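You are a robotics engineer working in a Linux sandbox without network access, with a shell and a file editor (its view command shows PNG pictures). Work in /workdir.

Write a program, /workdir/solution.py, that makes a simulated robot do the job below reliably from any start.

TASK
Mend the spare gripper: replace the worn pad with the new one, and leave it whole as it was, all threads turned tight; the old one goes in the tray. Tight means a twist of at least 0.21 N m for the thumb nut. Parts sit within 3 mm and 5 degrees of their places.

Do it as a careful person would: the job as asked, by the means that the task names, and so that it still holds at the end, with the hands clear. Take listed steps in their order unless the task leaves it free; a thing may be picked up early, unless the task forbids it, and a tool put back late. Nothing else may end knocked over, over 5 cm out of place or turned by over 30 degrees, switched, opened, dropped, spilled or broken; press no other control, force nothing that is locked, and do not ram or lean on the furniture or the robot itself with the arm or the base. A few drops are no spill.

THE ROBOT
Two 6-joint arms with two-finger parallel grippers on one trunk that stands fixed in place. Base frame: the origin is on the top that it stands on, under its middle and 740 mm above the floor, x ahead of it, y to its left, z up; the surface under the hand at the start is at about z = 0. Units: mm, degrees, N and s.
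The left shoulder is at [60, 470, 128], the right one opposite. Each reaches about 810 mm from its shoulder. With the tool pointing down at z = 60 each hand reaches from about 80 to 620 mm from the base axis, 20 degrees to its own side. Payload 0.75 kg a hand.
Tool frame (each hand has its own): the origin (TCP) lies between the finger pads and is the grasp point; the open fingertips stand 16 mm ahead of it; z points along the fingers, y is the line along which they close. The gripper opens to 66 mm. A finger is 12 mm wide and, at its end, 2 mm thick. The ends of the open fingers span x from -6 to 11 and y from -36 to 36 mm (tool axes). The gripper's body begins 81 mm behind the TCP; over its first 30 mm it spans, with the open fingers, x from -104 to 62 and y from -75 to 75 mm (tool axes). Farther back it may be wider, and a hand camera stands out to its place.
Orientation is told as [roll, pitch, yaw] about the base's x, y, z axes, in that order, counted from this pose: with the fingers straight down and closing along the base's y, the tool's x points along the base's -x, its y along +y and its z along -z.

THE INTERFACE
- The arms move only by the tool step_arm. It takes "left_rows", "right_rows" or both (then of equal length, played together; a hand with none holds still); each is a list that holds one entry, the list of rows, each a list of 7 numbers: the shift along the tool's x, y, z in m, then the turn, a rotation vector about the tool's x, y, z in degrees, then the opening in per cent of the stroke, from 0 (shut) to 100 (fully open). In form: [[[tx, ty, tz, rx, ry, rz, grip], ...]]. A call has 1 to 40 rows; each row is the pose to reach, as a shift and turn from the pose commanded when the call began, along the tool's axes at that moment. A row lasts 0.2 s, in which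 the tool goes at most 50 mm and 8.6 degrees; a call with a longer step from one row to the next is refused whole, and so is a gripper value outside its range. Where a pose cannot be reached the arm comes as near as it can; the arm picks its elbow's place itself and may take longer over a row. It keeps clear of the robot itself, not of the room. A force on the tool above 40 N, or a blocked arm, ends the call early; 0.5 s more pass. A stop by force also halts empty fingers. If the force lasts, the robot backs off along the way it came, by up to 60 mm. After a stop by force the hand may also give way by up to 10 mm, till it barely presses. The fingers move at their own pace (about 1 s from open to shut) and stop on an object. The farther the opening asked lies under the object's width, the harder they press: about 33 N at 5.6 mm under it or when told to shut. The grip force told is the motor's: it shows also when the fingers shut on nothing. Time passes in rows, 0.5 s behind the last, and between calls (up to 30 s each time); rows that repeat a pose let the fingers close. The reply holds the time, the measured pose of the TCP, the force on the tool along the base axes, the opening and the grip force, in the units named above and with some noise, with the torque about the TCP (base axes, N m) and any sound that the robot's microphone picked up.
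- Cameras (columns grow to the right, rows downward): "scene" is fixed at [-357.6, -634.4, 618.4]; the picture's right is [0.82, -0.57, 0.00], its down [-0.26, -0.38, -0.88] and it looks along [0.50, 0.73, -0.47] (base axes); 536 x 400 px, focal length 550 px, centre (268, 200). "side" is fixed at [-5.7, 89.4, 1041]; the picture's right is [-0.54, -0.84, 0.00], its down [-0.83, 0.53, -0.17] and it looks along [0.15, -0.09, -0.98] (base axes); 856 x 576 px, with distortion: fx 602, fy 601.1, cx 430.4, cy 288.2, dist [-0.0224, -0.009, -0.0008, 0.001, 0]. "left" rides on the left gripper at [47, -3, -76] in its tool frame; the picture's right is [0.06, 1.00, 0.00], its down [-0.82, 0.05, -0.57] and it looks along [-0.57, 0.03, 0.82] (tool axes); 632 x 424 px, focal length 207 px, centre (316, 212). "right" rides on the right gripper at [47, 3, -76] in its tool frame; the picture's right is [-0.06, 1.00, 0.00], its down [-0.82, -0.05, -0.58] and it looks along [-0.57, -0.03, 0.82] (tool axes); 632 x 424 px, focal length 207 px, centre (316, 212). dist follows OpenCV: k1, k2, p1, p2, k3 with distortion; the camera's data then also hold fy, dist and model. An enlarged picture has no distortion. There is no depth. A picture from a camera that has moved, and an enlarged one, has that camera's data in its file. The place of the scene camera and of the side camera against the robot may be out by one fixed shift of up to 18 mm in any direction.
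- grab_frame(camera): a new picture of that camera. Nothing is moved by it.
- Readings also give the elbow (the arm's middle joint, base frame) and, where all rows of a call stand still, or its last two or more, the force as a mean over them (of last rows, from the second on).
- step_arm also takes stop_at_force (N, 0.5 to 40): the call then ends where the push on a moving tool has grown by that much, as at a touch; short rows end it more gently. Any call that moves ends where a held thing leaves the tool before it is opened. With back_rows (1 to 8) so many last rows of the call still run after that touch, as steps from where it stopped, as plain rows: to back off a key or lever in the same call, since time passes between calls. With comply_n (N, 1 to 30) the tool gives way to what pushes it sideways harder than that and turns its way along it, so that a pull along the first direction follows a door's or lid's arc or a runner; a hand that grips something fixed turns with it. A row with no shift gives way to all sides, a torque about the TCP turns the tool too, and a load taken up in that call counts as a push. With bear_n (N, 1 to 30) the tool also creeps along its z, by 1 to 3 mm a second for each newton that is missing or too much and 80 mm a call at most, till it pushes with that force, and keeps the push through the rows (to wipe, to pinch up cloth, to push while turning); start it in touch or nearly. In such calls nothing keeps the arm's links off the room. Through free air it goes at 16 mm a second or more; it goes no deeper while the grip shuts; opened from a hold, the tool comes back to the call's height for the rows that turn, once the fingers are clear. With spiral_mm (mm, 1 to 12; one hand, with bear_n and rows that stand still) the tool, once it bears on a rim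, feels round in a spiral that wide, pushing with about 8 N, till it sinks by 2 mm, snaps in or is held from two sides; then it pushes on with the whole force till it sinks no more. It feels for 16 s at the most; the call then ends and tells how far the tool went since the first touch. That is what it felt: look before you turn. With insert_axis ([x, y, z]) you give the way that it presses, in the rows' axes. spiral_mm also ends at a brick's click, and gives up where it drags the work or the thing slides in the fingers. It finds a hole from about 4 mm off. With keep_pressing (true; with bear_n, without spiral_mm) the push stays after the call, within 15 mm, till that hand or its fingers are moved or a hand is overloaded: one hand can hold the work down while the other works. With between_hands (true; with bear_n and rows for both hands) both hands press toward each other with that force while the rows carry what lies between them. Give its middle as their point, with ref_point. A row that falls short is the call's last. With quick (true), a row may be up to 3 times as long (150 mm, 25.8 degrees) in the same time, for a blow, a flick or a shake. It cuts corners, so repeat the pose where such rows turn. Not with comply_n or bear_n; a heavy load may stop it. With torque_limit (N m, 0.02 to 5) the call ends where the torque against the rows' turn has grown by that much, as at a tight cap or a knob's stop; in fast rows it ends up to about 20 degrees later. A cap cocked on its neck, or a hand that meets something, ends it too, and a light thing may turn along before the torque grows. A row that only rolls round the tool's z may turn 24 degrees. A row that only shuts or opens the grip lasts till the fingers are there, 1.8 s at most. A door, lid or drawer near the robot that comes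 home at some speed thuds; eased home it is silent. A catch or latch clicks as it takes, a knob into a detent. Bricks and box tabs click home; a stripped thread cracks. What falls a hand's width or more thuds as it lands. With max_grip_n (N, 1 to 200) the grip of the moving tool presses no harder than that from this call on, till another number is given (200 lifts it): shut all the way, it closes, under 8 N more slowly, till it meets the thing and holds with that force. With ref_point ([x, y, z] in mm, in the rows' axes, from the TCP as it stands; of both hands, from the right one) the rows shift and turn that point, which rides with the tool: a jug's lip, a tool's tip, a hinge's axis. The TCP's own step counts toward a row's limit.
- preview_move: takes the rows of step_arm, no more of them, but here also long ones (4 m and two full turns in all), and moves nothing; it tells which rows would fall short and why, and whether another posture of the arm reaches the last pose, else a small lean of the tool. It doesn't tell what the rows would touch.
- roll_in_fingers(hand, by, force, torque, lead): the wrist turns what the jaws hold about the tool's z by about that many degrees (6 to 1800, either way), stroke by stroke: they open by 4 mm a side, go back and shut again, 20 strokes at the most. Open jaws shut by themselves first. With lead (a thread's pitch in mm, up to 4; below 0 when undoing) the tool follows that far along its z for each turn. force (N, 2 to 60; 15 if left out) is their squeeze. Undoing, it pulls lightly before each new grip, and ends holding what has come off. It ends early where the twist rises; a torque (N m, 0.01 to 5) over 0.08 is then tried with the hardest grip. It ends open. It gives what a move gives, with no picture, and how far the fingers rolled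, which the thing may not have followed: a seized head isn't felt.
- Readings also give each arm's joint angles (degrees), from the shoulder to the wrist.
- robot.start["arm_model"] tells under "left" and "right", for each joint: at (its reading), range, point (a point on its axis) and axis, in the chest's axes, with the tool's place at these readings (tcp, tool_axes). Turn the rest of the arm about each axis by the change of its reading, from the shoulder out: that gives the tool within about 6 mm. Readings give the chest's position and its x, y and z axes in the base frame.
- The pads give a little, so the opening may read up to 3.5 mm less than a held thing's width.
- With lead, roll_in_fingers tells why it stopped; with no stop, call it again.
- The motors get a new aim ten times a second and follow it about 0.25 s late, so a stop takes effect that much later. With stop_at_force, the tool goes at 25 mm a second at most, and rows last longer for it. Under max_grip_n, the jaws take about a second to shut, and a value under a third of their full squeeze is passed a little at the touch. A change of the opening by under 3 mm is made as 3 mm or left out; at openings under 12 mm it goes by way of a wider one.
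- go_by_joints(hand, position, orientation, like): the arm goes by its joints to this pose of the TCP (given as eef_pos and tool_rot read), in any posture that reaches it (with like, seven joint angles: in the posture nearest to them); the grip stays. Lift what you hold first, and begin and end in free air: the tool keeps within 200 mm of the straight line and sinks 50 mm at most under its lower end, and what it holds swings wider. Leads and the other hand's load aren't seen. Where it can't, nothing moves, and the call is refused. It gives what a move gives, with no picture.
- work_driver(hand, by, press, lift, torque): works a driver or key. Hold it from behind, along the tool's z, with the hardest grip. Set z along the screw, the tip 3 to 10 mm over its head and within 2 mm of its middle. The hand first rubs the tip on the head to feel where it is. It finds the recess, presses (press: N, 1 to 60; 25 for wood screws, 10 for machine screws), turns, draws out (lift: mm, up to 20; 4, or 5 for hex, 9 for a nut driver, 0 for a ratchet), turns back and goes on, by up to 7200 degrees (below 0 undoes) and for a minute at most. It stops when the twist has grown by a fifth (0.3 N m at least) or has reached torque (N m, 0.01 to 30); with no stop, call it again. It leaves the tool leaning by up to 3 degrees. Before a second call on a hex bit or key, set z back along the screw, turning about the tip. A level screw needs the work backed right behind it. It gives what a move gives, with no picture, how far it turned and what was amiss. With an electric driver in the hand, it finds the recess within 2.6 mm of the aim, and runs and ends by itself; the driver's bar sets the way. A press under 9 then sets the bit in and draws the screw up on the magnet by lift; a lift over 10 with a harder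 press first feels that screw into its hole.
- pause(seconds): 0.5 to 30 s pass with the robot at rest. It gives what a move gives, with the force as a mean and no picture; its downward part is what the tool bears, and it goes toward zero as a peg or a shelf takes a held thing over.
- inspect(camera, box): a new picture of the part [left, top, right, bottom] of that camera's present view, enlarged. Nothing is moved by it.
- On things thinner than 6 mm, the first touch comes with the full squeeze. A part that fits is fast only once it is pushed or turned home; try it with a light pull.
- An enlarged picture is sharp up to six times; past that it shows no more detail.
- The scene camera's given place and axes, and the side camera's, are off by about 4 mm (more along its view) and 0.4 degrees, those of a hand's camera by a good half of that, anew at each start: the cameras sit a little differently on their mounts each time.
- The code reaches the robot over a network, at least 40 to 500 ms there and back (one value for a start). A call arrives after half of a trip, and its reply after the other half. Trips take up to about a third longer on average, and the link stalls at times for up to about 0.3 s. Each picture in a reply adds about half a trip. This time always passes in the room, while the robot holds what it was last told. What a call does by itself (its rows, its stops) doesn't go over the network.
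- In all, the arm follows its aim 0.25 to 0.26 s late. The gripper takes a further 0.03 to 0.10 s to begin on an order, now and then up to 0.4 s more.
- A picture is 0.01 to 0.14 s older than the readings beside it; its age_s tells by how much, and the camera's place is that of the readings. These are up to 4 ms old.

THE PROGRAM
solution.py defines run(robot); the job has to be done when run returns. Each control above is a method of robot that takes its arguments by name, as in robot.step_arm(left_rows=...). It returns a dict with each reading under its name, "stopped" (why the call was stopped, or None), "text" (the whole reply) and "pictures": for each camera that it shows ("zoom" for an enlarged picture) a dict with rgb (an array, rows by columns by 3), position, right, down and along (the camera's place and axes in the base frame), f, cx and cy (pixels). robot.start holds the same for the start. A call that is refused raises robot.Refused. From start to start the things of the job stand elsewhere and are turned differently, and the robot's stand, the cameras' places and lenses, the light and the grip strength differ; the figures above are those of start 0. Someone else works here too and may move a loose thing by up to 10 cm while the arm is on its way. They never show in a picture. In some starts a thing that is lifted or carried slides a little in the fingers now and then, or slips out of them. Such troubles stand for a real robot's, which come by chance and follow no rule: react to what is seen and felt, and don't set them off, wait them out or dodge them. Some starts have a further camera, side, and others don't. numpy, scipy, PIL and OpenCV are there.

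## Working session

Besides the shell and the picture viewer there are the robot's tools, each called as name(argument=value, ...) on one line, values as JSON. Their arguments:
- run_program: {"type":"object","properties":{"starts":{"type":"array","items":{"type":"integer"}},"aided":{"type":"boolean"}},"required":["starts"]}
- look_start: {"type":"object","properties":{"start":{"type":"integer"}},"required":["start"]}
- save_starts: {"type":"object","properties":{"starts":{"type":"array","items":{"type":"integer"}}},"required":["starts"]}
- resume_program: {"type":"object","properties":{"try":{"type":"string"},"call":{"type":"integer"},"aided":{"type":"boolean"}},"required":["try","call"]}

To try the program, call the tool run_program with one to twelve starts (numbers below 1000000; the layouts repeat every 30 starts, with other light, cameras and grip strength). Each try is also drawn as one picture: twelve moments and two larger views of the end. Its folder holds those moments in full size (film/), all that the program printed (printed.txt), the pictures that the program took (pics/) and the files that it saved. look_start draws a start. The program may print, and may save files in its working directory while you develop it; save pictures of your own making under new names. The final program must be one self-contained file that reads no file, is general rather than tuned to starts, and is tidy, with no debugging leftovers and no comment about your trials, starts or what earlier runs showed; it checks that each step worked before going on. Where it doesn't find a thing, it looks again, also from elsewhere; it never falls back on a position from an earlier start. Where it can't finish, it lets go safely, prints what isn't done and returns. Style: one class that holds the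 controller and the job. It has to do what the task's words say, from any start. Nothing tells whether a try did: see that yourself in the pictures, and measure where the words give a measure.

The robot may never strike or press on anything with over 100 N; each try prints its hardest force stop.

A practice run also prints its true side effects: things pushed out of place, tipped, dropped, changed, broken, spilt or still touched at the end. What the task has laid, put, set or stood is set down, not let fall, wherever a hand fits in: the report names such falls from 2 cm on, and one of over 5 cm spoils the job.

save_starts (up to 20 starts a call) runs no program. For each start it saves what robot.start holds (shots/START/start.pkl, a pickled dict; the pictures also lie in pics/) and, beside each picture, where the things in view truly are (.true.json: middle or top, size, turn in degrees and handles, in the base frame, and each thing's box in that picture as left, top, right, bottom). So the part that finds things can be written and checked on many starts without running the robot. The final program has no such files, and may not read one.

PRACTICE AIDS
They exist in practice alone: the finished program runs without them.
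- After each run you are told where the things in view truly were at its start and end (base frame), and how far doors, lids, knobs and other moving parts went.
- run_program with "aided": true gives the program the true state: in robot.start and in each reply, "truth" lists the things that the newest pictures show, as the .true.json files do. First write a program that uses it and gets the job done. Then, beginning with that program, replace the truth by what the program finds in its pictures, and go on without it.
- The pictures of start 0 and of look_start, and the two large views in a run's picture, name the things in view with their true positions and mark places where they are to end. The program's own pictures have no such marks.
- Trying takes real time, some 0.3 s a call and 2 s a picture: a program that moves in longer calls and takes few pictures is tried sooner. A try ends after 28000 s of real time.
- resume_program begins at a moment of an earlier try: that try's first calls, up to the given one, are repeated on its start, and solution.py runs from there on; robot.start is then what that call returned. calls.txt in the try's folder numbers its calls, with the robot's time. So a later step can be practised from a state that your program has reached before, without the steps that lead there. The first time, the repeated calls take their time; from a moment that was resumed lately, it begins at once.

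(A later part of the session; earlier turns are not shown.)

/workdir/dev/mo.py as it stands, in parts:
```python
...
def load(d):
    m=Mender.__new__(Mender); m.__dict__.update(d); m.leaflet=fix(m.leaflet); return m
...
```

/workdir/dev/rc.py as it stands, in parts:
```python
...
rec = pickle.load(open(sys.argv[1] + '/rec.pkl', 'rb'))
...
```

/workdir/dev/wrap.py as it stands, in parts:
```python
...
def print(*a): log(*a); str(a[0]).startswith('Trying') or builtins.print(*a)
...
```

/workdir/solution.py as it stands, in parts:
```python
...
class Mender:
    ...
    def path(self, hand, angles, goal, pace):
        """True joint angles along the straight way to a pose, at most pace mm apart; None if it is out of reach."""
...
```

```bash
cd /workdir; cat src/d_see.py
```

```text
    # ------------------------------------------------------------ looking

    def hand_view(self, hand, picture):
        """A hand camera's picture as a view, with the camera at its true pose."""
        fingers = finger_shape(self.now[hand + "_opening"])
        return self.posed(dict(picture, hand=hand, angles=self.angles(hand), fingers=fingers))

    def posed(self, view):
        tool = self.forward(view["hand"], view["angles"] + self.zero[view["hand"]])[0]
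        return dict(view, tool=tool, pose=tool @ self.mount[view["hand"]], mask=moved(view["fingers"], tool))

    def look(self, hand):
        return self.hand_view(hand, self.call("grab_frame", camera=hand)["pictures"][hand])

    def zoom(self, hand, solids, margin=10.0):
        """An enlarged view of solids, with a margin in mm around them."""
        view = dict(self.lens[hand], pose=self.tool(hand) @ self.mount[hand])
        corners = np.vstack([s["corners"] for s in solids])
        pixels, size = project(view, corners), np.array(view["rgb"].shape[1::-1])
        depth = max(apply(inv(view["pose"]), corners)[:, 2].mean(), 50)
        half = size / 2 * np.clip(((np.ptp(pixels, axis=0) + 2 * margin * view["f"] / depth) / size).max(), 1 / 6, 1)
        middle = np.clip((pixels.min(axis=0) + pixels.max(axis=0)) / 2, half, size - half)
        frame = [int(round(edge)) for edge in (*(middle - half), *(middle + half))]
        return self.hand_view(hand, self.call("inspect", camera=hand, box=frame)["pictures"]["zoom"])

    def gauge_camera(self, hand):
        """Find where the camera really sits on the hand, from the open fingertips."""
        tips = fingertip_shape(self.now[hand + "_opening"])
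        view = dict(self.zoom(hand, moved(tips, self.tool(hand))), mask=[])
        guesses = [pose(depth * view["pose"][:3, 2]) @ view["tool"] for depth in (0, -4, 4, -8, 8)]
        tool, share = max((fit([view], tips, guess, TABLE, np.repeat([3, 0.35], 3), TIP, 7) for guess in guesses),
                          key=lambda fitted: fitted[1])
        if share > 0.85:
            self.mount[hand] = inv(tool) @ view["pose"]
            self.gauged.add(hand)

    def gauge_joints(self, view, rig):
        """Find by how much the joints' readings are off, from this and all earlier sightings of the spare gripper."""
        def unpack(x):
            return dict(zip(HANDS, x[:12].reshape(2, 6))), level((*x[12:14], 0), x[14])

        def misses(x):
            zero, frame = unpack(x)
            seen = [gap(self.forward(hand, angles + zero[hand])[0] @ T @ pose(JAW_MIDDLE), frame @ pose(JAW_MIDDLE))
                    / np.repeat([1, 0.25], 3) / (0.3 + np.linalg.norm(apply(T, JAW_MIDDLE)) / 150)
                    for hand, angles, T in self.sightings]
            return np.concatenate([*seen, x[:6] / ZERO_SPREAD, x[6:12] / ZERO_SPREAD])

        self.sightings.append((view["hand"], view["angles"], inv(view["tool"]) @ rig))
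        first = np.r_[self.zero["left"], self.zero["right"], rig[:2, 3], yaw_of(rig)]
        self.zero, self.rig = unpack(least_squares(misses, first, loss="soft_l1", f_scale=2.0).x)

    def find_rig(self, view):
        """The spare gripper's pose in a wide view, told by its two brass nuts and its one orange pad; or None."""
        nuts = [place for place, _ in patches(view, colour_mask(view, "brass"), TABLE, 112, *PARTS["nut"]["area"])]
        orange, best = colour_mask(view, "orange"), (0.6, None)
        for worn, sound in itertools.permutations(nuts, 2):
            way = sound - worn
            yaw = np.degrees(np.arctan2(-way[0], way[1]))
            guess = level((*(worn + sound)[:2] / 2, 0), yaw) @ pose((0, -SPAN / 2, 0))
            pads = [silhouette(view, moved(seated(["new pad"]), T)) for T in (guess, guess @ OTHER_JAW)]
            worn_share, sound_share = ((orange & pad).sum() / max(pad.sum(), 1) for pad in pads)
            if abs(np.linalg.norm(way) - SPAN) < 35 and sound_share > worn_share + 0.2:
                rig, share = fit([view], rig_shape(self.on_rig), guess, TABLE, np.repeat([15, 3], 3),
                                 (0, SPAN / 2, 110), 12)
                best = max(best, (share, rig), key=lambda found: found[0])
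        return best[1]

    def sight_rig(self, hand, doubt=1.0):
        """The spare gripper's pose as this hand sees it now, with the wide and the close view that show it."""
        shape, others = rig_shape(self.on_rig), TABLE + self.leaflet + self.loose_shapes()
        for doubt in (doubt, 4.0):
            views = [self.with_load(self.look(hand))]
            rig, share = fit(views, shape, self.rig, others, doubt * np.repeat([4, 1], 3), JAW_MIDDLE, 6 * doubt)
            if share > 0.6:
                views.append(self.with_load(self.zoom(hand, moved(JAW + seated(("nut", "new pad")), rig), 15)))
                rig, share = fit(views, shape, rig, others, np.repeat([2, 0.7], 3), JAW_MIDDLE, 2)
                if share > 0.6:
                    self.review(views[0])
                    return rig, views
        raise Trouble("the spare gripper is not to be seen")

    def with_load(self, view):
        """The view with what the hand holds counted as standing in front of the lens."""
        if view["hand"] not in self.held:
            return view
        name, in_hand = self.held[view["hand"]]
        return dict(view, mask=view["mask"] + moved(PARTS[name]["shape"], view["tool"] @ in_hand))

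    def traces(self, view, name, share=1.0):
        """Where at least a share of a thing may show in a wide view, by its colour, as (place, patch)."""
        part, known = PARTS[name], self.obstacles(name)
        colours = ("brown", "orange", "brass") if name == "worn pad" else (part["colour"],)
        alike = [s for s in known if s["paint"] in map(PAINT.get, colours)]
        taken = cv2.dilate(silhouette(view, alike + view["mask"]).astype(np.uint8), np.ones((5, 5), np.uint8)) > 0
        ground = TABLE + [s for s in known if s["paint"] != PAINT["unknown"] and name != "tray"]
        found = patches(view, colour_mask(view, part["colour"]) & ~taken, ground, part["middle"][2],
                        share * part["area"][0], part["area"][1])
        return [(place, patch) for place, patch in found
                if clearance(np.linspace(view["pose"][:3, 3], place, 30), ROBOT + self.leaflet) > 0]

    def find(self, view, name):
        """The likeliest rough poses of a thing that rests on the table, from a wide view, best first."""
        found, rig = [], moved(rig_shape(self.on_rig), self.rig)
        for (_, patch), rest in itertools.product(self.traces(view, name), PARTS[name]["rests"]):
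            turns = [resting(name, rest, yaw=yaw) for yaw in range(0, 360, 15)]
            matches = ranked(match_patch(view, name, patch, turns, self.obstacles(name)))
            opposite = [m for m in matches if "pad" in name and np.linalg.norm(gap(m[1], matches[0][1])[3:]) > 100]
            found += [(score - 0.04 * any(rest), T) for score, T in matches[:1] + opposite[:1]
                      if clearance(middle_of(name, T)[None] * (1, 1, 0) + (0, 0, 5), rig) > 4]
        return [T for score, T in ranked(found) if score > 0.6][:6]

    def refine(self, views, name, guess, lean):
        """Fit a loose thing to close views; returns how well it shows there (0 to 1), and its pose."""
        stand, doubt = level(middle_of(name, guess)), PARTS[name].get("doubt", 1)
        T, share = fit(views, moved(PARTS[name]["shape"], inv(stand) @ guess), stand, TABLE + self.obstacles(name),
                       (6 * doubt, 6 * doubt, 4, lean, lean, 10), (0, 0, 0), 7 * doubt, slack=1.0 * (len(views) > 1))
        T = right_way(views, name, T @ inv(stand) @ guess)
        return share * np.mean([self.covers(view, name, T) for view in views]), T

    def sight(self, hand, name):
        """See from where the hand is how a loose thing lies now; tells whether it was found."""
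        wide, known, shape = self.with_load(self.look(hand)), self.loose.pop(name), PARTS[name]["shape"]
        # Two rests can have the same outline; a thing that was moved most likely still has the same side up.
        guesses = [(T, 0.3, 1.0 if T[2, :3] @ known[2, :3] > 0.9 else 0.92) for T in self.find(wide, name)]
        if name == "tray":
            guesses.append((at_height(known, 0), 0.3, 1.0))
        elif self.showing(wide, name, known, PARTS[name]["colour"]) > 0.5:
            near = [g for g in guesses if np.linalg.norm(middle_of(name, g[0]) - middle_of(name, known)) < 40]
            guesses = [(known, 1.0, 1.1)] + near
        if guesses:
            view, found = self.with_load(self.zoom(hand, moved(shape, guesses[0][0]), 14)), []
            for guess, lean, trust in guesses:
                score, T = self.refine([view], name, guess, lean)
                afloat = points_on(moved(shape, T))[:, 2].min() - points_on(moved(shape, guess))[:, 2].min()
                found.append((score * trust * np.exp(-(afloat / 7 / PARTS[name].get("doubt", 1)) ** 2), T))
            score, T = ranked(found)[0]
            if score > 0.45:
                self.loose[name] = T
        return name in self.loose

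    def locate(self, hand, name, place):
        """Look from three sides how a part lies at a place, on whatever it may be; tells whether it is there."""
        eyes, seen = [], []
        for T in self.viewpoints(hand, place):
            eye = (T @ self.mount[hand])[:3, 3]
            if len(seen) < 3 and len(eyes) < len(seen) + 2 and all(
                    np.linalg.norm(eye - other) > 70 for other in eyes) and self.go_to(hand, T):
                eyes.append(eye)
                view = self.look(hand)
                near = [trace for trace in self.traces(view, name, 0.25) if np.linalg.norm(trace[0] - place) < 70]
                for spot, patch in near[:1]:
                    seen.append((view, patch, self.zoom(hand, [dict(corners=spot + [[-25], [25]])], 20)))
        score, T = self.make_out(name, *zip(*seen)) if len(seen) > 1 else (0, None)
        if score > 0.4:
            self.loose[name] = T
        return name in self.loose

    def make_out(self, name, views, masks, close):
        """The pose of a part that wide views show as patches, fitted to close views, and how well it shows there."""
        found = [(0, T) for T in tumbled(name, crossing(views, map(centroid, masks)))]
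        for view, patch in zip(views, masks):
            matches = match_patch(view, name, patch, [T for _, T in found], self.obstacles(name))
            found = ranked((a + b, T) for (a, _), (b, T) in zip(found, matches))[:len(found) // 3 + 30]
        guesses = [(T, 0.3, 1.0) for T in self.find(views[-1], name)]
        seat = self.rig @ pose(PARTS[name]["seat"])
        if np.linalg.norm(middle_of(name, seat) - middle_of(name, found[0][1])) < 25:
            guesses.append((raised(seat, THREAD * (name == "nut")), 0.3, 1.0))
        for _, T in found:
            if len(guesses) < 24 and all(np.linalg.norm(gap(T, other)[3:]) > 30
                                         for other, lean, _ in guesses if lean > 1):
                guesses.append((T, 10, 0.9))
        fits, around = [], TABLE + self.obstacles(name)
        for guess, lean, trust in guesses:
            score, T = self.refine(close, name, self.refine(close, name, guess, lean)[1], lean)
            afloat = clearance(points_on(moved(PARTS[name]["shape"], T)), around)
            fits.append((score * trust * (0.7 + 0.3 * np.exp(-(afloat / 4) ** 2)), T))
            if len(fits) > 7 and ranked(fits)[0][0] > 0.75:
                break
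        return ranked(fits)[0]

    def note(self, name, views):
        """Remember a thing's place on the table from the nearest view that shows it; tells whether one did."""
        found = [(-np.linalg.norm(view["pose"][:3, 3] - T[:3, 3]), T) for view in views
                 for T in self.find(view, name)[:1]]
        if found:
            self.loose[name] = ranked(found)[0][1]
        return bool(found)

    def showing(self, view, name, T, colour):
        """How much of a thing's silhouette at a pose has a colour (0 to 1); 0.5 if the view cannot tell."""
        hiding = view["mask"] + above(self.obstacles(name), middle_of(name, T)[2])
        shown = silhouette(view, moved(PARTS[name]["shape"], T)) & ~silhouette(view, hiding)
        return colour_mask(view, colour)[shown].mean() if shown.sum() > 200 else 0.5

    def review(self, view):
        """Catch up with loose things that a wide view shows to have moved."""
        for name, T in list(self.loose.items()):
            if self.showing(view, name, T, "table") > 0.7:
                del self.loose[name]
                self.note(name, [view])

    def at_seat(self, view, rig, name):
        """Whether a view shows a part at its seat on the jaw."""
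        part, seat = PARTS[name], rig @ pose(PARTS[name]["seat"])
        others = TABLE + moved(rig_shape([other for other in self.on_rig if other != name]), rig)
        T, share = fit([view], part["shape"], seat, others, (1, 1, 3, 1.5, 1.5, 1.5), (0, 0, 0), 3)
        return share > 0.55 and np.abs(gap(T, seat)).max() < 2.5

    def covers(self, view, name, T):
        """How well a part at a pose accounts for its colour in the picture (0 to 1)."""
        shown, known = silhouette(view, moved(PARTS[name]["shape"], T)), self.obstacles(name)
        coloured = colour_mask(view, PARTS[name]["colour"])
        near = cv2.dilate(shown.astype(np.uint8), np.ones((41, 41), np.uint8)) > 0
        alike = silhouette(view, [s for s in known if s["paint"] == PAINT[PARTS[name]["colour"]]])
        hidden = silhouette(view, view["mask"] + above(known, middle_of(name, T)[2]))
        free = near & (shown | ~alike) & (coloured | ~hidden)
        return overlap(shown & free, coloured & free)

    def sight_held(self, hand):
        """Measure how the part sits in the fingers, where it may have slid down; tells whether that worked."""
        name, in_hand = self.held[hand]
        shape, pinched, best = PARTS[name]["shape"], np.abs(in_hand[1, :3]) > 0.7, (0.6, None)
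        view = self.zoom(hand, moved(shape, self.tool(hand) @ in_hand), 13)
        spread = np.r_[np.where(pinched, 0.6, 3), np.where(pinched, 5, 1.5)]
        for doubt, slide in itertools.product((1, 3), (0, 4, 8, 12, 16, -4, -8)):
            T, share = fit([view], shape, raised(view["tool"] @ in_hand, -slide), TABLE + self.obstacles(),
                           spread * doubt, apply(inv(in_hand), TIP), 3 * doubt)
            best = max(best, (share, T), key=lambda fitted: fitted[0])
            if best[0] > (0.9 if doubt == 1 else 0.75):
                break
        self.sure = best[1] is not None
        if self.sure:
            self.held[hand] = name, inv(view["tool"]) @ right_way([view], name, best[1])
        return self.sure

    def find_leaflet(self, views):
        """The leaflet's board, from where its white meets the table."""
        white = np.any([on_ground(view, colour_mask(view, "white"), GROUND) for view in views], axis=0)
        white &= (GROUND[:, 0] > self.rig[0, 3] + 55) & (GROUND[:, 0] < 620)
        white = white.reshape(GROUND_SHAPE).astype(np.uint8)
        white = cv2.morphologyEx(white, cv2.MORPH_OPEN, np.ones((2, 2), np.uint8))
        points, best = GROUND[white.ravel() > 0], (12, [])
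        for yaw in range(-40, 41, 2) if len(points) else ():
            ahead, aside = apply(level((0, 0, 0), -yaw), points).T[:2]
            foot = np.sort(ahead)[min(3, len(ahead) - 1)]
            edge = aside[ahead < foot + 20]
            edge = max((edge[(edge >= end) & (edge < end + 430)] for end in edge), key=len)
            board = level((0, 0, 0), yaw) @ pose((foot - 8, (edge.min() + edge.max()) / 2, 0))
            best = max(best, (len(edge), moved(LEAFLET, board)), key=lambda found: found[0])
        return best[1]

    def loose_shapes(self, *but):
        return [s for name, T in self.loose.items() if name not in but
                for s in moved(TRAY_WALLS if name == "tray" else PARTS[name]["shape"], T)]

    def obstacles(self, *but):
        """All that stands on the table, except the named parts."""
        on_rig = [name for name in self.on_rig if name not in but]
        return ROBOT + self.leaflet + moved(rig_shape(on_rig), self.rig) + self.loose_shapes(*but)
```

View /workdir/runs/047_start138/pics/019_left.png

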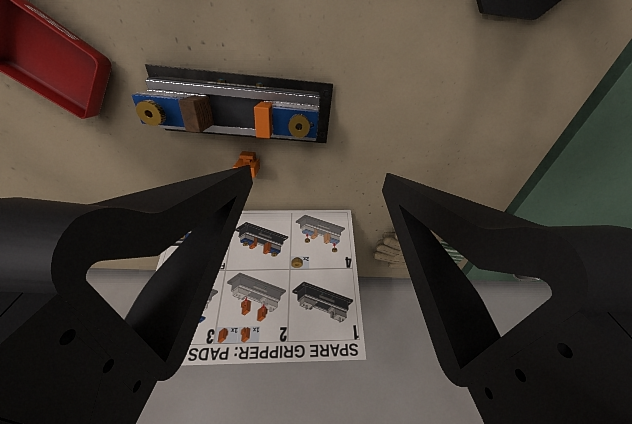

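View /workdir/runs/047_start138/pics/021_left.png

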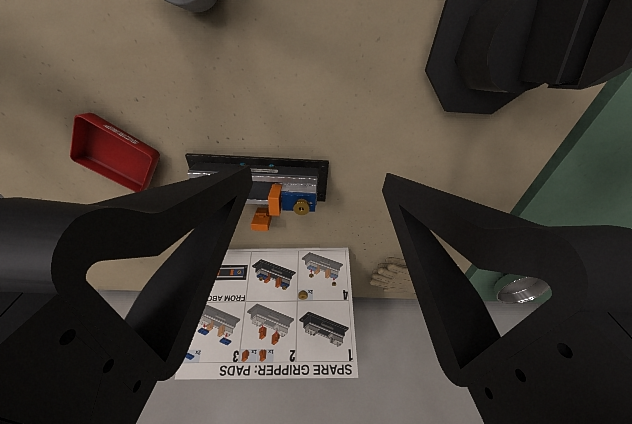

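```bash
cd /workdir; cat src/f_job.py; cat /tmp/t5.py
```

```text
    # ------------------------------------------------------------ handling

    def grip(self, hand, name, T, hold):
        """Line the fingers up just clear of the part that was seen at T, then go down and grip it."""
        goal = T @ hold
        self.opening[hand] = self.widest(name, goal, *finger_gap(name, hold) + np.array([16, 12, 8]))
        back = (inv(goal) @ self.tool(hand))[2, 3] + 2
        clear = max(apply(inv(hold), points_on(PARTS[name]["shape"]))[:, 2].min() - TIP[2] - 9, back + 3)
        self.move(hand, goal @ pose((0, 0, back)), 10)
        for stop, side, height in ((goal @ pose((0, 0, clear)), 1.5, 4), (goal, 0.9, 1.2)):
            if not self.follow(hand, self.way_to(hand, stop, 5), stop_at_force=15)[0]:
                self.settle(hand, stop, side=side, height=height)
            elif np.linalg.norm(gap(goal, self.tool(hand))[:3]) > 3:
                raise Trouble(f"the fingers met something on their way to the {name}")
        self.close_on(hand, name, finger_gap(name, hold))
        self.carry(hand, name, T)

    def pick_up(self, hand):
        """Lift the gripped part clear of where it was; it may slide in the fingers on the way."""
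        (name, in_hand), start = self.held[hand], self.tool(hand)
        for _ in range(3):
            short = 40 + (start @ in_hand - self.tool(hand) @ self.held[hand][1])[2, 3]
            if short > 7 and self.follow(hand, self.way_up(hand, short), stop_at_force=25)[0]:
                self.set_fingers(hand, 0)
                self.follow(hand, self.way_to(hand, start, 5), stop_at_force=15)
                self.release(hand)
                raise Trouble(f"the {name} is stuck")
            if short <= 7 or not self.sight_held(hand):
                return

    def close_on(self, hand, name, width):
        if not width - 4.5 < self.set_fingers(hand, 0) < width + 2:
            raise Trouble(f"the fingers did not close on the {name}")

    def carry(self, hand, name, T):
        """Count the part that was gripped at T as held; the fingers have centred it and set it square."""
        in_hand = inv(self.tool(hand)) @ T
        across, grip = in_hand[1, :3], apply(in_hand, PARTS[name]["grip"])
        across = across * ((1, 1, 0) if name == "nut" else np.abs(across) > 0.7)
        turn = np.degrees(np.cross(in_hand[:3, :3] @ across, (0, 1, 0)))
        in_hand = twist(np.r_[0, -grip[1], 0, turn], grip) @ in_hand
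        self.held[hand], self.sure, self.balked = (name, in_hand), True, False
        self.loose.pop(name, None)
        self.on_rig = [other for other in self.on_rig if other != name]

    def way_up(self, hand, height):
        """The path straight up, or back along the fingers where the robot's own body is in the way."""
        T, row = self.tool(hand), [float(-height / 1000 * k) for k in self.down(hand)] + [0, 0, 0, 100]
        if tilt_of(T) < 170 and "body" in self.call("preview_move", **{hand + "_rows": [[row]]})["text"]:
            return self.way_to(hand, T @ pose((0, 0, -height)), 6)
        over = self.aloft(hand, T, T[2, 3] + height)
        return self.way_to(hand, raised(T, height) if over is None else over, 6)

    def lift(self, hand, height):
        self.run_free(hand, self.way_up(hand, height))

    def release(self, hand):
        name, in_hand = self.held.pop(hand)
        self.set_fingers(hand, finger_gap(name, inv(in_hand)) + 14)

    def hover(self, hand, T, height):
        """Carry the held part to above a pose."""
        goal = T @ inv(self.held[hand][1])
        over = self.aloft(hand, goal, goal[2, 3] + height)
        self.travel(hand, raised(goal, height) if over is None else over)

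    def set_down(self, hand, T):
        """From above it, set the held part down at a pose."""
        name, sure = self.held[hand][0], self.sight_held(hand)
        goal, opening = T @ inv(self.held[hand][1]), self.now[hand + "_opening"]
        room = clearance(apply(goal, hand_points(opening)), self.obstacles())
        if room < -2 or not clears_table(raised(goal, 5), opening):
            raise Trouble(f"the {name} has slid in the fingers")
        self.move(hand, raised(goal, 12 if sure else 35), 12)
        self.lower(hand, goal, 3.5)
        early = self.tool(hand)[2, 3] > goal[2, 3] + 8
        if sure and early and not self.balked:      # if it touches early again, it sits otherwise than it looks
            self.balked = True
            self.free &= np.linalg.norm((GROUND - middle_of(name, T))[:, :2], axis=1) > 25
            raise Trouble(f"something is in the way of the {name}")
        if sure and not early and (tilt_of(T) < 1 or name == "worn pad"):
            self.loose[name] = T
        self.release(hand)
        self.lift(hand, 50)

    def park(self, hand, T=None):
        """Set the held part down on the table, at T if that is still bare."""
        name, in_hand = self.held[hand]
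        as_held = (self.tool(hand) @ in_hand)[:3, :3]
        for _ in range(3):
            for _, rest, turn in self.stances(name, inv(in_hand))[:6] + [(0, as_held, as_held)]:
                T = self.placing(hand, name, inv(in_hand), rest, turn) if T is None else T
            if T is None:
                break
            self.hover(hand, T, 65)
            self.review(self.with_load(self.look(hand)))
            if clearance(apply(T @ inv(in_hand), self.bulk(hand)), self.obstacles()) > 3:
                return self.set_down(hand, T)
            T = None
        raise Trouble(f"there is no room on the table for the {name}")

    def fetch(self, name):
        """Go to a loose part and, if it is still there, pick it up or bring it into a better position for that."""
        if name == "nut" and self.on_stud(self.loose[name]):
            self.rise = np.clip(self.loose.pop(name)[2, 3] - PARTS[name]["seat"][2], 0, THREAD)
            self.on_rig.append(name)
            return self.undo_nut(self.main)
        known, (_, hand, hold, _) = self.loose[name], self.next_move(name)
        planned, stand = known @ hold, known @ hold @ pose((0, 0, -STANDOFF))
        self.opening[hand] = self.widest(name, stand, STROKE, 56, 46, 36, 24)
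        with self.attempt(hand, planned):
            self.travel(hand, stand)
        self.visits += 1
        if not self.sight(hand, name):
            if self.visits < 3:
                return
            self.loose[name] = known    # it keeps being found here, but shows badly from this side
        T, (how, chosen, hold, place) = self.loose[name], self.next_move(name)
        if chosen != hand or self.off_stand(hand, T @ hold) > 25:
            if self.visits > 3:
                self.vain.append((hand, planned))
            return
        self.visits = 0
        if how != "grip":
            return self.slide(hand, name, how, T @ hold, place @ hold)
        with self.attempt(hand, T @ hold):
            self.grip(hand, name, T, hold)
        self.pick_up(hand)
        if place is not None:
            self.park(hand, place)

    def slide(self, hand, name, how, start, end):
        """Push a part along with the shut fingers, or press them on it and drag it."""
        del self.loose[name]
        self.vain.append((hand, start))
        self.set_fingers(hand, 0)
        self.move(hand, start @ pose((0, 0, -15)), 8)
        self.follow(hand, self.way_to(hand, raised(start, 2 * (how == "drag")), 4), stop_at_force=15)
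        if self.tool(hand)[2, 3] > start[2, 3] + 8:
            raise Trouble(f"the fingers met something on their way to the {name}")
        if how == "drag":
            self.sink(hand, start[2, 3] - 10, 4)
            end = at_height(end, self.tool(hand)[2, 3])
            self.follow(hand, self.way_to(hand, end, 5), bear_n=5, insert_axis=self.down(hand))
        else:
            self.follow(hand, self.way_to(hand, end, 5), stop_at_force=20)
        self.lift(hand, 45)

    def on_stud(self, T):
        x, y, z = apply(inv(self.rig) @ T, (0, 0, 0)) - PARTS["nut"]["seat"]
        return np.hypot(x, y) < 4 and abs(z) < THREAD + 4 and tilt_of(T) < 10 and "keeper" in self.on_rig

    def search(self, name):
        """Look for a thing, first round the hand that moved last, then over the spare gripper and the whole table."""
        here, jaw, tried = self.tool(self.active)[:3, 3], apply(self.rig, JAW_MIDDLE), []
        near = [(hand, place + (0, -40 * side, 0), 90 * side, 230) for side in (1, -1)
                for hand, place in ((self.active, here), (self.main, jaw))]
        far = [(hand, T[:3, 3], yaw_of(T), T[2, 3])
               for pair in zip(*OUTLOOKS.values()) for hand, T in zip(HANDS, pair)]
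        for hand, *outlook in near + far:
            if hand not in self.held:
                self.opening[hand] = STROKE
            if not self.go_to(hand, self.over(hand, *outlook)):
                continue
            view = self.with_load(self.look(hand))
            if name == "tray" and self.note(name, [view]):
                return
            for place, _ in self.traces(view, name, 0.5) if name != "tray" else ():
                if all(np.linalg.norm(place - other) > 35 for other in tried):
                    tried.append(place)
                    if self.locate(hand, name, place):
                        return
        raise Trouble(f"the {name} was not found")

    def go_to(self, hand, goal):
        """Bring the hand to a pose, if there is one and a way to it; tells whether that worked."""
        path = None if goal is None else self.route(hand, goal)
        return path is not None and not (len(path) > 1 and self.follow(hand, path)[0])

    def go_home(self, hand):
        self.travel(hand, OUTLOOKS[hand][0])

    def visit_rig(self, hand, place):
        """Bring the tool to a pose in the spare gripper's frame; returns that frame as seen now, and the view."""
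        self.travel(hand, self.rig @ place)
        rig, views = self.sight_rig(hand)
        self.gauge_joints(views[-1], rig)
        view = self.posed(views[-1])
        return view["tool"] @ inv(views[-1]["tool"]) @ rig, view

    # ------------------------------------------------------------ the nut

    def wind(self, hand, angle):
        """Roll the wrist to an angle from the middle of its range."""
        self.roll(hand, angle - self.aim[hand][5] * self.roll_sign(hand))

    def nut_pose(self, rig):
        return raised(rig @ pose(PARTS["nut"]["seat"]), self.rise)

    def reach_nut(self, hand):
        """Put the open fingers round the nut on its stud; returns the spare gripper's frame."""
        hold = self.nut_pose(np.eye(4)) @ grasp("nut")
        self.opening[hand] = 44
        rig, _ = self.visit_rig(hand, raised(hold, 25))
        self.settle(hand, raised(rig @ hold, 22), side=2, height=4, lean=1.5)
        self.move(hand, rig @ hold, 5)
        return rig

    def grip_nut(self, hand, rig, angle):
        """Grip the nut on its stud afresh, with the wrist at an angle."""
        self.set_fingers(hand, 42)
        self.wind(hand, angle)
        self.settle(hand, self.nut_pose(rig) @ grasp("nut", yaw_of(inv(rig) @ self.tool(hand))), side=1.5)
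        self.close_on(hand, "nut", 30)

    def turn_nut(self, hand, by, step, **options):
        """Turn the gripped nut, clockwise for more than 0; returns why the turn was stopped, or None."""
        before = self.angles(hand)[5]
        stopped = self.roll(hand, by, step, **options)
        turns = (self.angles(hand)[5] - before) * self.roll_sign(hand) / 360
        self.rise = min(self.rise - turns * PITCH, THREAD)
        return stopped

    def comes_free(self, hand):
        """Pull lightly on what is gripped, and tell whether it follows."""
        aim, T = self.aim[hand], self.tool(hand)
        self.follow(hand, self.way_to(hand, raised(T, 4), 4))
        if self.bearing(hand) > -5 and self.tool(hand)[2, 3] > T[2, 3] + 1:
            return True
        self.play(hand, [aim])
        return False

    def undo_nut(self, hand):
        self.visit_rig(hand, downward((-20, 20, 200), 50))
        rig = self.reach_nut(hand)
        for _ in range(14):
            self.grip_nut(hand, rig, SWEEP / 2)
            in_hand = inv(self.tool(hand)) @ self.nut_pose(rig)
            self.turn_nut(hand, -SWEEP, 24)
            if self.rise > THREAD - 2 and self.comes_free(hand):
                self.carry(hand, "nut", self.tool(hand) @ in_hand)
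                return self.lift(hand, 30)
        raise Trouble("the nut does not come off")

    def start_nut(self, hand):
        """Set the held nut on the stud, and turn it until the thread holds it."""
        self.travel(hand, self.rig @ downward((0, 0, 150), 90))
        self.wind(hand, -SWEEP / 2)
        in_hand = self.held[hand][1]
        self.held[hand] = "nut", in_hand @ level((0, 0, 0), -yaw_of(inv(self.rig) @ self.tool(hand) @ in_hand))
        goal = self.line_up(hand)
        self.sink(hand, goal[2, 3] + THREAD - 4, 6)
        if self.tool(hand)[2, 3] < goal[2, 3] + THREAD - 4:
            raise Trouble("the nut has missed the stud")
        self.rise = THREAD
        if self.turn_nut(hand, SWEEP, 12, torque_limit=0.15) or self.comes_free(hand):
            self.wind(hand, -SWEEP / 2)
            raise Trouble("the nut has not taken the thread")
        self.release(hand)
        self.on_rig.append("nut")
        self.lift(hand, 25)

    def tighten_nut(self, hand):
        rig, drags, jams = self.reach_nut(hand), [], 0
        for _ in range(12):
            self.grip_nut(hand, rig, -SWEEP / 2)
            if not self.turn_nut(hand, SWEEP, 12, torque_limit=0.12):
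                drags.append(self.now[hand + "_moment"][2])
            elif self.rise > 2.5:
                jams += 1
            elif (torque := self.twist_home(hand, rig, np.clip(np.median(drags or [0]), 0.08, 0.2))) > TIGHT:
                self.set_fingers(hand, 44)
                self.lift(hand, 30)
                self.rise = 0.0
                self.check_seat(hand, "nut")
                self.torque = torque
                return
            self.rise = max(self.rise, 0)
            if jams > 2:
                break
        self.on_rig.remove("nut")
        raise Trouble("the nut does not run down and get tight")

    def twist_home(self, hand, rig, drag):
        """Turn the nut on in small steps; returns the twist that it has taken, less the wrist's own drag."""
        self.grip_nut(hand, rig, -SWEEP / 4)
        twists = [-drag]
        for _ in range(16):
            self.turn_nut(hand, 2.5, 2.5)
            twists.append(self.now[hand + "_moment"][2] - drag)
            if np.mean(twists[-2:]) > FIRM:
                return np.mean(twists[-2:])
        return np.median(twists[-5:])

    # ------------------------------------------------------------ the other steps

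    def survey(self):
        """Look the table over, and gauge the cameras and arms on the way."""
        views = []
        for hand in HANDS:
            self.go_home(hand)
        for hand in ("right", "left"):
            for k, outlook in enumerate(OUTLOOKS[hand]):
                sighted = any(sighting[0] == hand for sighting in self.sightings)
                if k > 2 and sighted and hand in self.gauged:
                    break
                self.travel(hand, outlook)
                if hand not in self.gauged:
                    self.gauge_camera(hand)
                views.append(self.look(hand))
                rig = self.find_rig(views[-1]) if hand in self.gauged else None
                if rig is not None:
                    self.gauge_joints(views[-1], rig)
        if len({sighting[0] for sighting in self.sightings}) < 2:
            raise Trouble("the spare gripper was not found")
        self.main = self.nearest(self.rig[:3, 3])
        views = [self.posed(view) for view in views]
        self.leaflet = self.find_leaflet(views)
        self.free = np.any([on_ground(view, colour_mask(view, "table"), GROUND) for view in views], axis=0)
        for name in ("tray", "new pad"):
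            self.note(name, views)

    def take_off(self, name):
        """Lift the keeper or a pad off the jaw."""
        seat = pose(PARTS[name]["seat"])
        grips = [(hand, hold) for hand, hold in self.grips(name, self.rig @ seat, 0.5) if abs(hold[0, 1]) > 0.9]
        if not grips:
            raise Trouble(f"the {name} is out of reach")
        hand, hold = min(grips, key=lambda grip: (not self.suits(grip[0], name, grip[1]), grip[0] != self.main))
        self.opening[hand] = finger_gap(name, hold) + 16
        rig, _ = self.visit_rig(hand, seat @ hold @ pose((0, 0, -37)))
        self.grip(hand, name, rig @ seat, hold)
        self.pick_up(hand)

    def sight_tray(self, hand):
        """Look at the tray from above."""
        for y, yaw, height in ((-5, 90, 190), (10, 90, 240), (5, -90, 190), (-5, 90, 190)):
            if "tray" not in self.loose:
                self.search("tray")
            before = self.loose["tray"][:3, 3]
            if self.go_to(hand, self.over(hand, before + (0, y, 0), yaw, height)) and self.sight(hand, "tray"):
                if np.linalg.norm(self.loose["tray"][:3, 3] - before) < 45:
                    return
        raise Trouble("the tray is not to be seen")

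    def discard(self, hand):
        """Set the held worn pad down in the tray."""
        T = None
        if "tray" not in self.loose or self.suits(hand, "worn pad", inv(self.held[hand][1])):
            self.sight_tray(hand)
            T = self.tray_place(hand, inv(self.held[hand][1]))
        if T is None:
            return self.park(hand)
        self.hover(hand, T, 60)
        self.set_down(hand, T)
        self.check_tray(hand)

    def in_tray(self, place):
        return "tray" in self.loose and (np.abs(apply(inv(self.loose["tray"]), place)) < (56, 46, 45)).all()

    def binned(self):
        return "worn pad" in self.loose and self.in_tray(middle_of("worn pad", self.loose["worn pad"]))

    def check_tray(self, hand):
        """Look whether the worn pad is in the tray."""
        self.opening[hand] = STROKE
        self.sight_tray(hand)
        if not any(self.in_tray(place) for place, _ in self.traces(self.look(hand), "worn pad", 0.5)):
            self.loose.pop("worn pad", None)
            raise Trouble("the worn pad does not show in the tray")

    def line_up(self, hand):
        """Bring the held part just above its place on the jaw; returns the tool's pose with the part at its seat."""
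        name, in_hand = self.held[hand]
        part, seat = PARTS[name], pose(PARTS[name]["seat"])
        rig, _ = self.visit_rig(hand, raised(seat, part["entry"] + 12) @ inv(in_hand))
        if not self.sight_held(hand) or not self.suits(hand, name, inv(self.held[hand][1])):
            raise Trouble(f"the {name} has slid in the fingers")
        in_hand = self.held[hand][1]
        goal = rig @ seat @ inv(in_hand)
        self.move(hand, raised(goal, part["entry"] + 4), 4)
        self.settle(hand, raised(goal, part["entry"] + 4), apply(in_hand, part["nose"]), side=0.45, height=2)
        return goal

    def put_on(self, hand):
        """Slide the held pad or keeper down to its seat."""
        name = self.held[hand][0]
        goal = self.line_up(hand)
        inside = goal[2, 3] + PARTS[name]["entry"] - 4
        self.sink(hand, inside, 8)
        caught = self.tool(hand)[2, 3] > inside + 1
        if caught:
            self.send(hand, np.zeros((5, 6)), self.aim[hand], bear_n=8, spiral_mm=3, insert_axis=self.down(hand))
        if self.tool(hand)[2, 3] < inside + 2:
            self.lower(hand, goal, 7)
        if self.tool(hand)[2, 3] > goal[2, 3] + 5:
            raise Trouble(f"the {name} does not go down to its seat")
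        self.release(hand)
        if caught:      # only the free arm shows where the spiral has left its aim
            self.take_up(hand)
        self.on_rig.append(name)
        self.lift(hand, 40)
        self.check_seat(hand, name)

    def check_seat(self, hand, name):
        """Look whether the part that was put on last is at its seat; if not, it has to be found anew."""
        for hand, place in ((hand, inv(self.rig) @ self.tool(hand)), (self.main, downward((10, 30, 160), 90))):
            rig, view = self.visit_rig(hand, place)
            if self.at_seat(view, rig, name):
                return
        self.on_rig.remove(name)
        raise Trouble(f"the {name} is not at its seat")

    # ------------------------------------------------------------ the job

    def step(self):
        """Do what the state of the work asks for next; returns whether the job is done."""
        stripped = "worn pad" not in self.on_rig
        missing = [name for name in ("new pad", "keeper", "nut") if name not in self.on_rig]
        lost = [name for name in reversed(PARTS) if name not in self.on_rig and name not in self.loose]
        in_way = [name for name, T in self.loose.items() if middle_of(name, T)[2] > 50
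                  or name not in ("tray", "worn pad") and self.in_tray(middle_of(name, T))]
        if self.free is None:
            self.survey()
        elif self.held:
            (hand, (name, in_hand)), = self.held.items()
            if name == "worn pad":
                self.discard(hand)
            elif not (stripped and name == missing[0] and self.sure and self.suits(hand, name, inv(in_hand))):
                self.park(hand)
            elif name == "nut":
                self.start_nut(hand)
            else:
                self.put_on(hand)
        elif lost:
            self.search(lost[0])
        elif in_way:
            self.fetch(max(in_way, key=lambda name: middle_of(name, self.loose[name])[2]))
        elif not stripped:
            self.undo_nut(self.main) if "nut" in self.on_rig else self.take_off(self.on_rig[-1])
        elif not self.binned():
            self.fetch("worn pad")
        elif missing:
            self.fetch(missing[0])
        elif self.torque < TIGHT:
            self.tighten_nut(self.main)
        else:
            self.check_tray(self.nearest(self.loose["tray"][:3, 3]))
            return True
        return False

    def recover(self):
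        """After a step has failed: find out whether the hand still holds its part, and get it clear."""
        hand = self.active
        if hand in self.held:
            self.set_fingers(hand, 0)
        elif self.opening[hand] < STROKE:
            self.set_fingers(hand, min(max(self.now[hand + "_opening"] + 12, self.opening[hand]), STROKE))
        if self.tool(hand)[2, 3] < 180:
            self.lift(hand, 45)

    def work(self):
        troubles, upset = [], False
        for _ in range(150):
            try:
                if upset:
                    upset = False
                    self.recover()
                if self.step():
                    return
            except Trouble as trouble:
                troubles, upset = troubles + [str(trouble)], True
                if len(troubles) > 30 or troubles[-8:].count(troubles[-1]) == 8 and "slipped" not in troubles[-1]:
                    raise
                print(f"Trying again: {trouble}.")
        raise Trouble("too many steps were needed")

    def let_go(self, hand):
        """Set down what the hand still holds: on a bare spot, or else on whatever is under it."""
        with suppress(Trouble):
            self.recover()
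            if hand in self.held:
                self.park(hand)
        if hand in self.held:
            self.lower(hand, at_height(self.tool(hand), 20), 3.5)
            self.release(hand)
            self.lift(hand, 50)

    def undone(self):
        return (["the worn pad is not in the tray"] * (not self.binned())
                + [f"the {name} is not on the jaw" for name in ("new pad", "keeper", "nut") if name not in self.on_rig]
                + ["the nut has not been tightened"] * (self.torque < TIGHT))

    def run(self):
        try:
            self.work()
            print(f"The new pad is in, the nut is tight ({self.torque:.2f} N m) and the worn pad is in the tray.")
        except Trouble as trouble:
            with suppress(Trouble):
                self.let_go(next(iter(self.held), self.active))
            print(f"Stopped, because {trouble}. Not done: {'; '.join(self.undone()) or 'the last check'}.")
        for hand in HANDS:
            with suppress(Trouble):
                self.go_home(hand)
import sys, pickle, glob, time, re
sys.path.insert(0,'/workdir')
import numpy as np
from solution import *
np.set_printoptions(precision=1, suppress=True, linewidth=200)
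# all checkpoints at which a drag was planned
for log in sorted(glob.glob('runs/0[34]*_start*/log.txt')):
    cp=None; done=set()
    for l in open(log):
        mm=re.match(r'=== checkpoint (s\d+) (\d+)',l)
        if mm: cp=mm.groups()
        mm=re.match(r'  next_grip (.*) (left|right) DRAG',l)
        if mm and mm.group(1) not in done and cp:
            name=mm.group(1); done.add(name)
            f=log.replace('log.txt','cp_%s_%s.pkl'%cp)
            m = Mender.__new__(Mender); m.__dict__.update(pickle.load(open(f,'rb')))
            if name not in m.loose: continue
            T=m.loose[name]; t=time.time(); r=m.sliding(name,T)
            if r is None: print(f,name,'None',time.time()-t); continue
            how,hand,h,P=r; G=T@h
            print(f[5:], name, 'mid',middle_of(name,T),'tilt %.0f'%tilt_of(T), hand,how,"tip",apply(G,TIP),'lean %.0f'%(180-tilt_of(G)),'shift',P[:3,3]-T[:3,3],'%.1fs'%(time.time()-t))
```

```bash
cd /workdir; cat dev/rc.py | head -40; python - <<'E'
import pickle
r=pickle.load(open('runs/047_start138/rec.pkl','rb'))
print(type(r), len(r)); print(r[19] if isinstance(r,list) else list(r)[:5])
E
cat runs/047_start138/pics/021_left.json; sed -n 1,40p runs/047_start138/calls.txt | cut -c1-150; grep -n "def patches" -A22 src/b_vis.py; grep -n "LEAFLET\b" -B1 -A3 src/a_geom.py
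```

```text
import sys, pickle, numpy as np
np.set_printoptions(precision=1, suppress=True, linewidth=170)
rec = pickle.load(open(sys.argv[1] + '/rec.pkl', 'rb'))
for a in sys.argv[2:]:
    lo, hi = (a.split('-') * 2)[:2]
    for k in range(int(lo), int(hi) + 1):
        c, arg, r = rec[k - 1]
        h = 'left' if 'left_rows' in arg else 'right'
        rows = arg.get(h + '_rows')
        t = r['text'].split('chest axes')[-1].split('\n', 1)[1:]
        print(k, c, h, {x: y for x, y in arg.items() if 'rows' not in x}, None if rows is None else (len(rows[0]), np.array(rows[0][-1]) * [1000, 1000, 1000, 1, 1, 1, 1]), r.get(h + '_eef_pos'), r.get(h + '_tool_rot'), r.get(h + '_wrist_force'), r.get(h + '_opening'), r['stopped'], t[0].strip()[:200] if t else '')
<class 'list'> 414
('grab_frame', {'camera': 'left'}, {'stopped': None, 'text': 'taken', 'taken': '', 'truth': [{'name': 'finger pad', 'centre': [320.0, 124.0, 88.0], 'size': [33.0, 40.0, 52.0], 'yaw': 90.0, 'tilt': 0, 'foot_top_z': [62.0, 114.0]}, {'name': 'pad keeper', 'centre': [320.0, 162.0, 93.0], 'size': [64.0, 36.0, 10.0], 'yaw': 90.0, 'tilt': 0, 'foot_top_z': [88.0, 98.0]}, {'name': 'new pad', 'centre': [417.0, 67.0, 26.0], 'size': [33.0, 40.0, 52.0], 'yaw': 180.0, 'tilt': 0, 'foot_top_z': [0.0, 52.0]}, {'name': 'pad keeper', 'centre': [320.0, -22.0, 93.0], 'size': [64.0, 36.0, 10.0], 'yaw': -90.0, 'tilt': 0, 'foot_top_z': [88.0, 98.0]}, {'name': 'thumb nut', 'centre': [320.0, 168.0, 107.0], 'size': [30.0, 30.0, 18.0], 'yaw': -90.0, 'tilt': 0, 'foot_top_z': [98.0, 116.0]}, {'name': 'thumb nut', 'centre': [320.0, -28.0, 107.0], 'size': [30.0, 30.0, 18.0], 'yaw': -90.0, 'tilt': 0, 'foot_top_z': [98.0, 116.0]}, {'name': 'worn pad', 'centre': [320.0, 16.0, 88.0], 'size': [33.0, 40.0, 52.0], 'yaw': -90.0, 'tilt': 0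, 'foot_top_z': [62.0, 114.0]}, {'name': 'scrap tray', 'top': [278.0, -216.0, 4.0], 'size': [124.0, 104.0], 'yaw': -126.0}, {'name': 'tray', 'centre': [278.0, -216.0, 15.0], 'size': [130.0, 110.0, 30.0], 'yaw': -126.0, 'tilt': 0, 'foot_top_z': [0.0, 30.0]}]})
{"position": [99.1, 181.5, 424.5], "right": [-0.0279, 0.9993, -0.0249], "down": [0.8131, 0.0371, 0.5809], "along": [0.5814, -0.004, -0.8136], "f": 206.6, "cx": 316.0, "cy": 212.0, "age_s": 0.043}1 2.4 s step_arm
2 5.5 s step_arm
3 6.5 s step_arm
4 6.6 s inspect
5 6.9 s grab_frame
6 9.8 s step_arm
7 10.1 s grab_frame
8 12.9 s step_arm
9 12.9 s grab_frame
10 14.0 s step_arm
11 14.1 s inspect
12 14.4 s grab_frame
13 16.7 s step_arm
14 18.9 s step_arm
15 19.1 s inspect
16 19.4 s grab_frame
17 22.3 s step_arm
18 22.4 s grab_frame
19 27.4 s step_arm
20 27.5 s grab_frame
21 32.3 s step_arm
22 37.0 s step_arm
23 37.1 s grab_frame
24 41.6 s step_arm
25 46.3 s step_arm
26 46.4 s grab_frame
27 51.0 s step_arm
28 55.7 s step_arm
29 55.8 s grab_frame
30 60.5 s step_arm
31 61.6 s step_arm
32 61.7 s grab_frame
33 62.7 s step_arm
34 62.8 s grab_frame
35 65.1 s step_arm
36 65.2 s grab_frame
37 67.5 s step_arm
38 69.8 s step_arm
39 69.9 s grab_frame
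40 72.2 s step_arm
66:def patches(view, mask, ground, z, least, most):
67-    """The patches of a mask that measure least to most mm^2 if they are z above the ground, as (place, mask)."""
68-    for cleaning in (cv2.MORPH_CLOSE, cv2.MORPH_OPEN):
69-        mask = cv2.morphologyEx(mask.astype(np.uint8), cleaning, np.ones((3, 3), np.uint8))
70-    count, labels, stats, middles = cv2.connectedComponentsWithStats(mask)
71-    found = []
72-    for i in np.flatnonzero(stats[1:, cv2.CC_STAT_AREA] > 25) + 1:
73-        pixel = middles[i] + 0.5
74-        depth = min(cast(view, pixel[None], ground)[0][0], 3000)
75-        place = at_level(view, pixel, max(view["pose"][2, 3] + depth * rays(view, pixel)[2], 0) + z)
76-        seen = apply(inv(view["pose"]), place)
77-        area = stats[i, cv2.CC_STAT_AREA] * seen[2] ** 3 / np.linalg.norm(seen) / view["f"] ** 2
78-        if least < area < most and (np.abs(place[:2]) < (700, 560)).all():
79-            found.append((place, labels == i))
80-    return sorted(found, key=lambda patch: -patch[1].sum())
81-
82-
83-def crossing(views, pixels):
84-    """The point nearest to the lines of sight through a pixel of each view."""
85-    ways = [rays(view, pixel) for view, pixel in zip(views, pixels)]
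86-    across = [np.eye(3) - np.outer(way, way) / (way @ way) for way in ways]
87-    return np.linalg.solve(sum(across), sum(A @ view["pose"][:3, 3] for A, view in zip(across, views)))
88-
194-BEHIND_MAST = hull(np.vstack([ROBOT[2]["corners"] - (back, 0, 0) for back in (0, 900)]), "unknown")
195:LEAFLET = [hull([(x, y, z) for y in (-212, 212) for x, z in ((0, 0), (134, 266), (195, 0))], "unknown")]
196-
197-PITCH, THREAD = 1.25, 8.0         # the nut's rise for a turn, and in all
198-JAW_MIDDLE = np.array([0, 30, 90.0])
```

```bash
cd /workdir; cat > /tmp/t7.py <<'E'
import sys, pickle, json
sys.path.insert(0,'/workdir')
import numpy as np
from PIL import Image
from solution import *
np.set_printoptions(precision=1, suppress=True, linewidth=200)
m = Mender.__new__(Mender); m.__dict__.update(pickle.load(open('runs/047_start138/cp_s02_18.pkl','rb')))
print([s['corners'] for s in m.leaflet])
E
python /tmp/t7.py; grep -n "def on_ground" -A12 src/b_vis.py; grep -n "def colour_mask" -A22 src/b_vis.py; grep -n "^GROUND" -A2 src/*.py; cat dev/full.py | head -120
```

```text
[array([[345.3,  38.1,   0. ],
       [453.7, -40.7, 266. ],
       [503.1, -76.5,   0. ],
       [594.5, 381.1,   0. ],
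       [702.9, 302.4, 266. ],
       [752.3, 266.5,   0. ]])]
90:def on_ground(view, mask, points):
91-    """Which points fall on a mask of the picture, clear of the fingers."""
92-    pixels = np.floor(project(view, points)).astype(int)
93-    inside = (pixels >= 0).all(axis=1) & (pixels < mask.shape[::-1]).all(axis=1)
94-    pixels[~inside] = 0
95-    mask = mask & ~silhouette(view, view["mask"])
96-    return inside & (apply(inv(view["pose"]), points)[:, 2] > 1) & mask[pixels[:, 1], pixels[:, 0]]
97-
98-
99-def outline(view, solids, others):
100-    """The visible outline points of solids: place, normal in the picture, and the step in tone across them."""
101-    eye, points, ways, owner = view["pose"][:3, 3], [], [], []
102-    for i, solid in enumerate(solids):
45:def colour_mask(view, colour):
46-    tone = np.log(cv2.GaussianBlur(view["rgb"].astype(np.float32), (0, 0), 0.8) + 10)
47-    warm, yellow, bright = tone[..., 0] - tone[..., 1], tone[..., 1] - tone[..., 2], tone.mean(axis=2)
48-    beige = (abs(warm - 0.11) < 0.12) & (yellow > 0.11) & (yellow < 0.32) & (bright > 4.15)
49-    if beige.mean() > 0.08:     # the table tells the camera's colour cast and exposure
50-        warm, yellow, bright = (a - np.median(a[beige]) + b for a, b in ((warm, 0.11), (yellow, 0.19), (bright, 4.75)))
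51-    glare = (bright > 5.05) & (yellow > 0.25) & (yellow > warm + 0.24)
52-    return {"blue": (warm < -0.22) & (yellow < -0.17),
53-            "brass": (warm < 0.44) & (yellow > 1.7 * warm) & ((warm > 0.08) & (yellow > 0.42) | glare),
54-            "orange": (warm > 0.45) & (yellow > 0.5),
55-            "red": (warm > 0.5) & (yellow < 0.36),
56-            "brown": (warm > 0.19) & (warm < 0.5) & (yellow > 0.14) & (yellow < 0.42) & (bright < 4.45),
57-            "table": (abs(warm - 0.11) < 0.08) & (yellow > 0.12) & (yellow < 0.31) & (bright > 3.9),
58-            "white": (abs(warm - 0.04) < 0.1) & (abs(yellow + 0.01) < 0.1) & (bright > 4.45)}[colour]
59-
60-
61-def centroid(mask):
62-    moments = cv2.moments(mask.astype(np.uint8))
63-    return np.array([moments["m10"], moments["m01"]]) / moments["m00"] + 0.5
64-
65-
66-def patches(view, mask, ground, z, least, most):
67-    """The patches of a mask that measure least to most mm^2 if they are z above the ground, as (place, mask)."""
src/a_geom.py:199:GROUND_SHAPE = (70, 121)
src/a_geom.py:200:GROUND = np.array([(x, y, 0.0) for x in range(-40, 660, 10) for y in range(-600, 610, 10)])
src/a_geom.py-201-
src/a_geom.py-202-STROKE = 66.0
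def run(robot):
    m = Dev(robot)
    try: m.run()
    except TooLong: print('Stopped: too long')
    finally: m.save()
```

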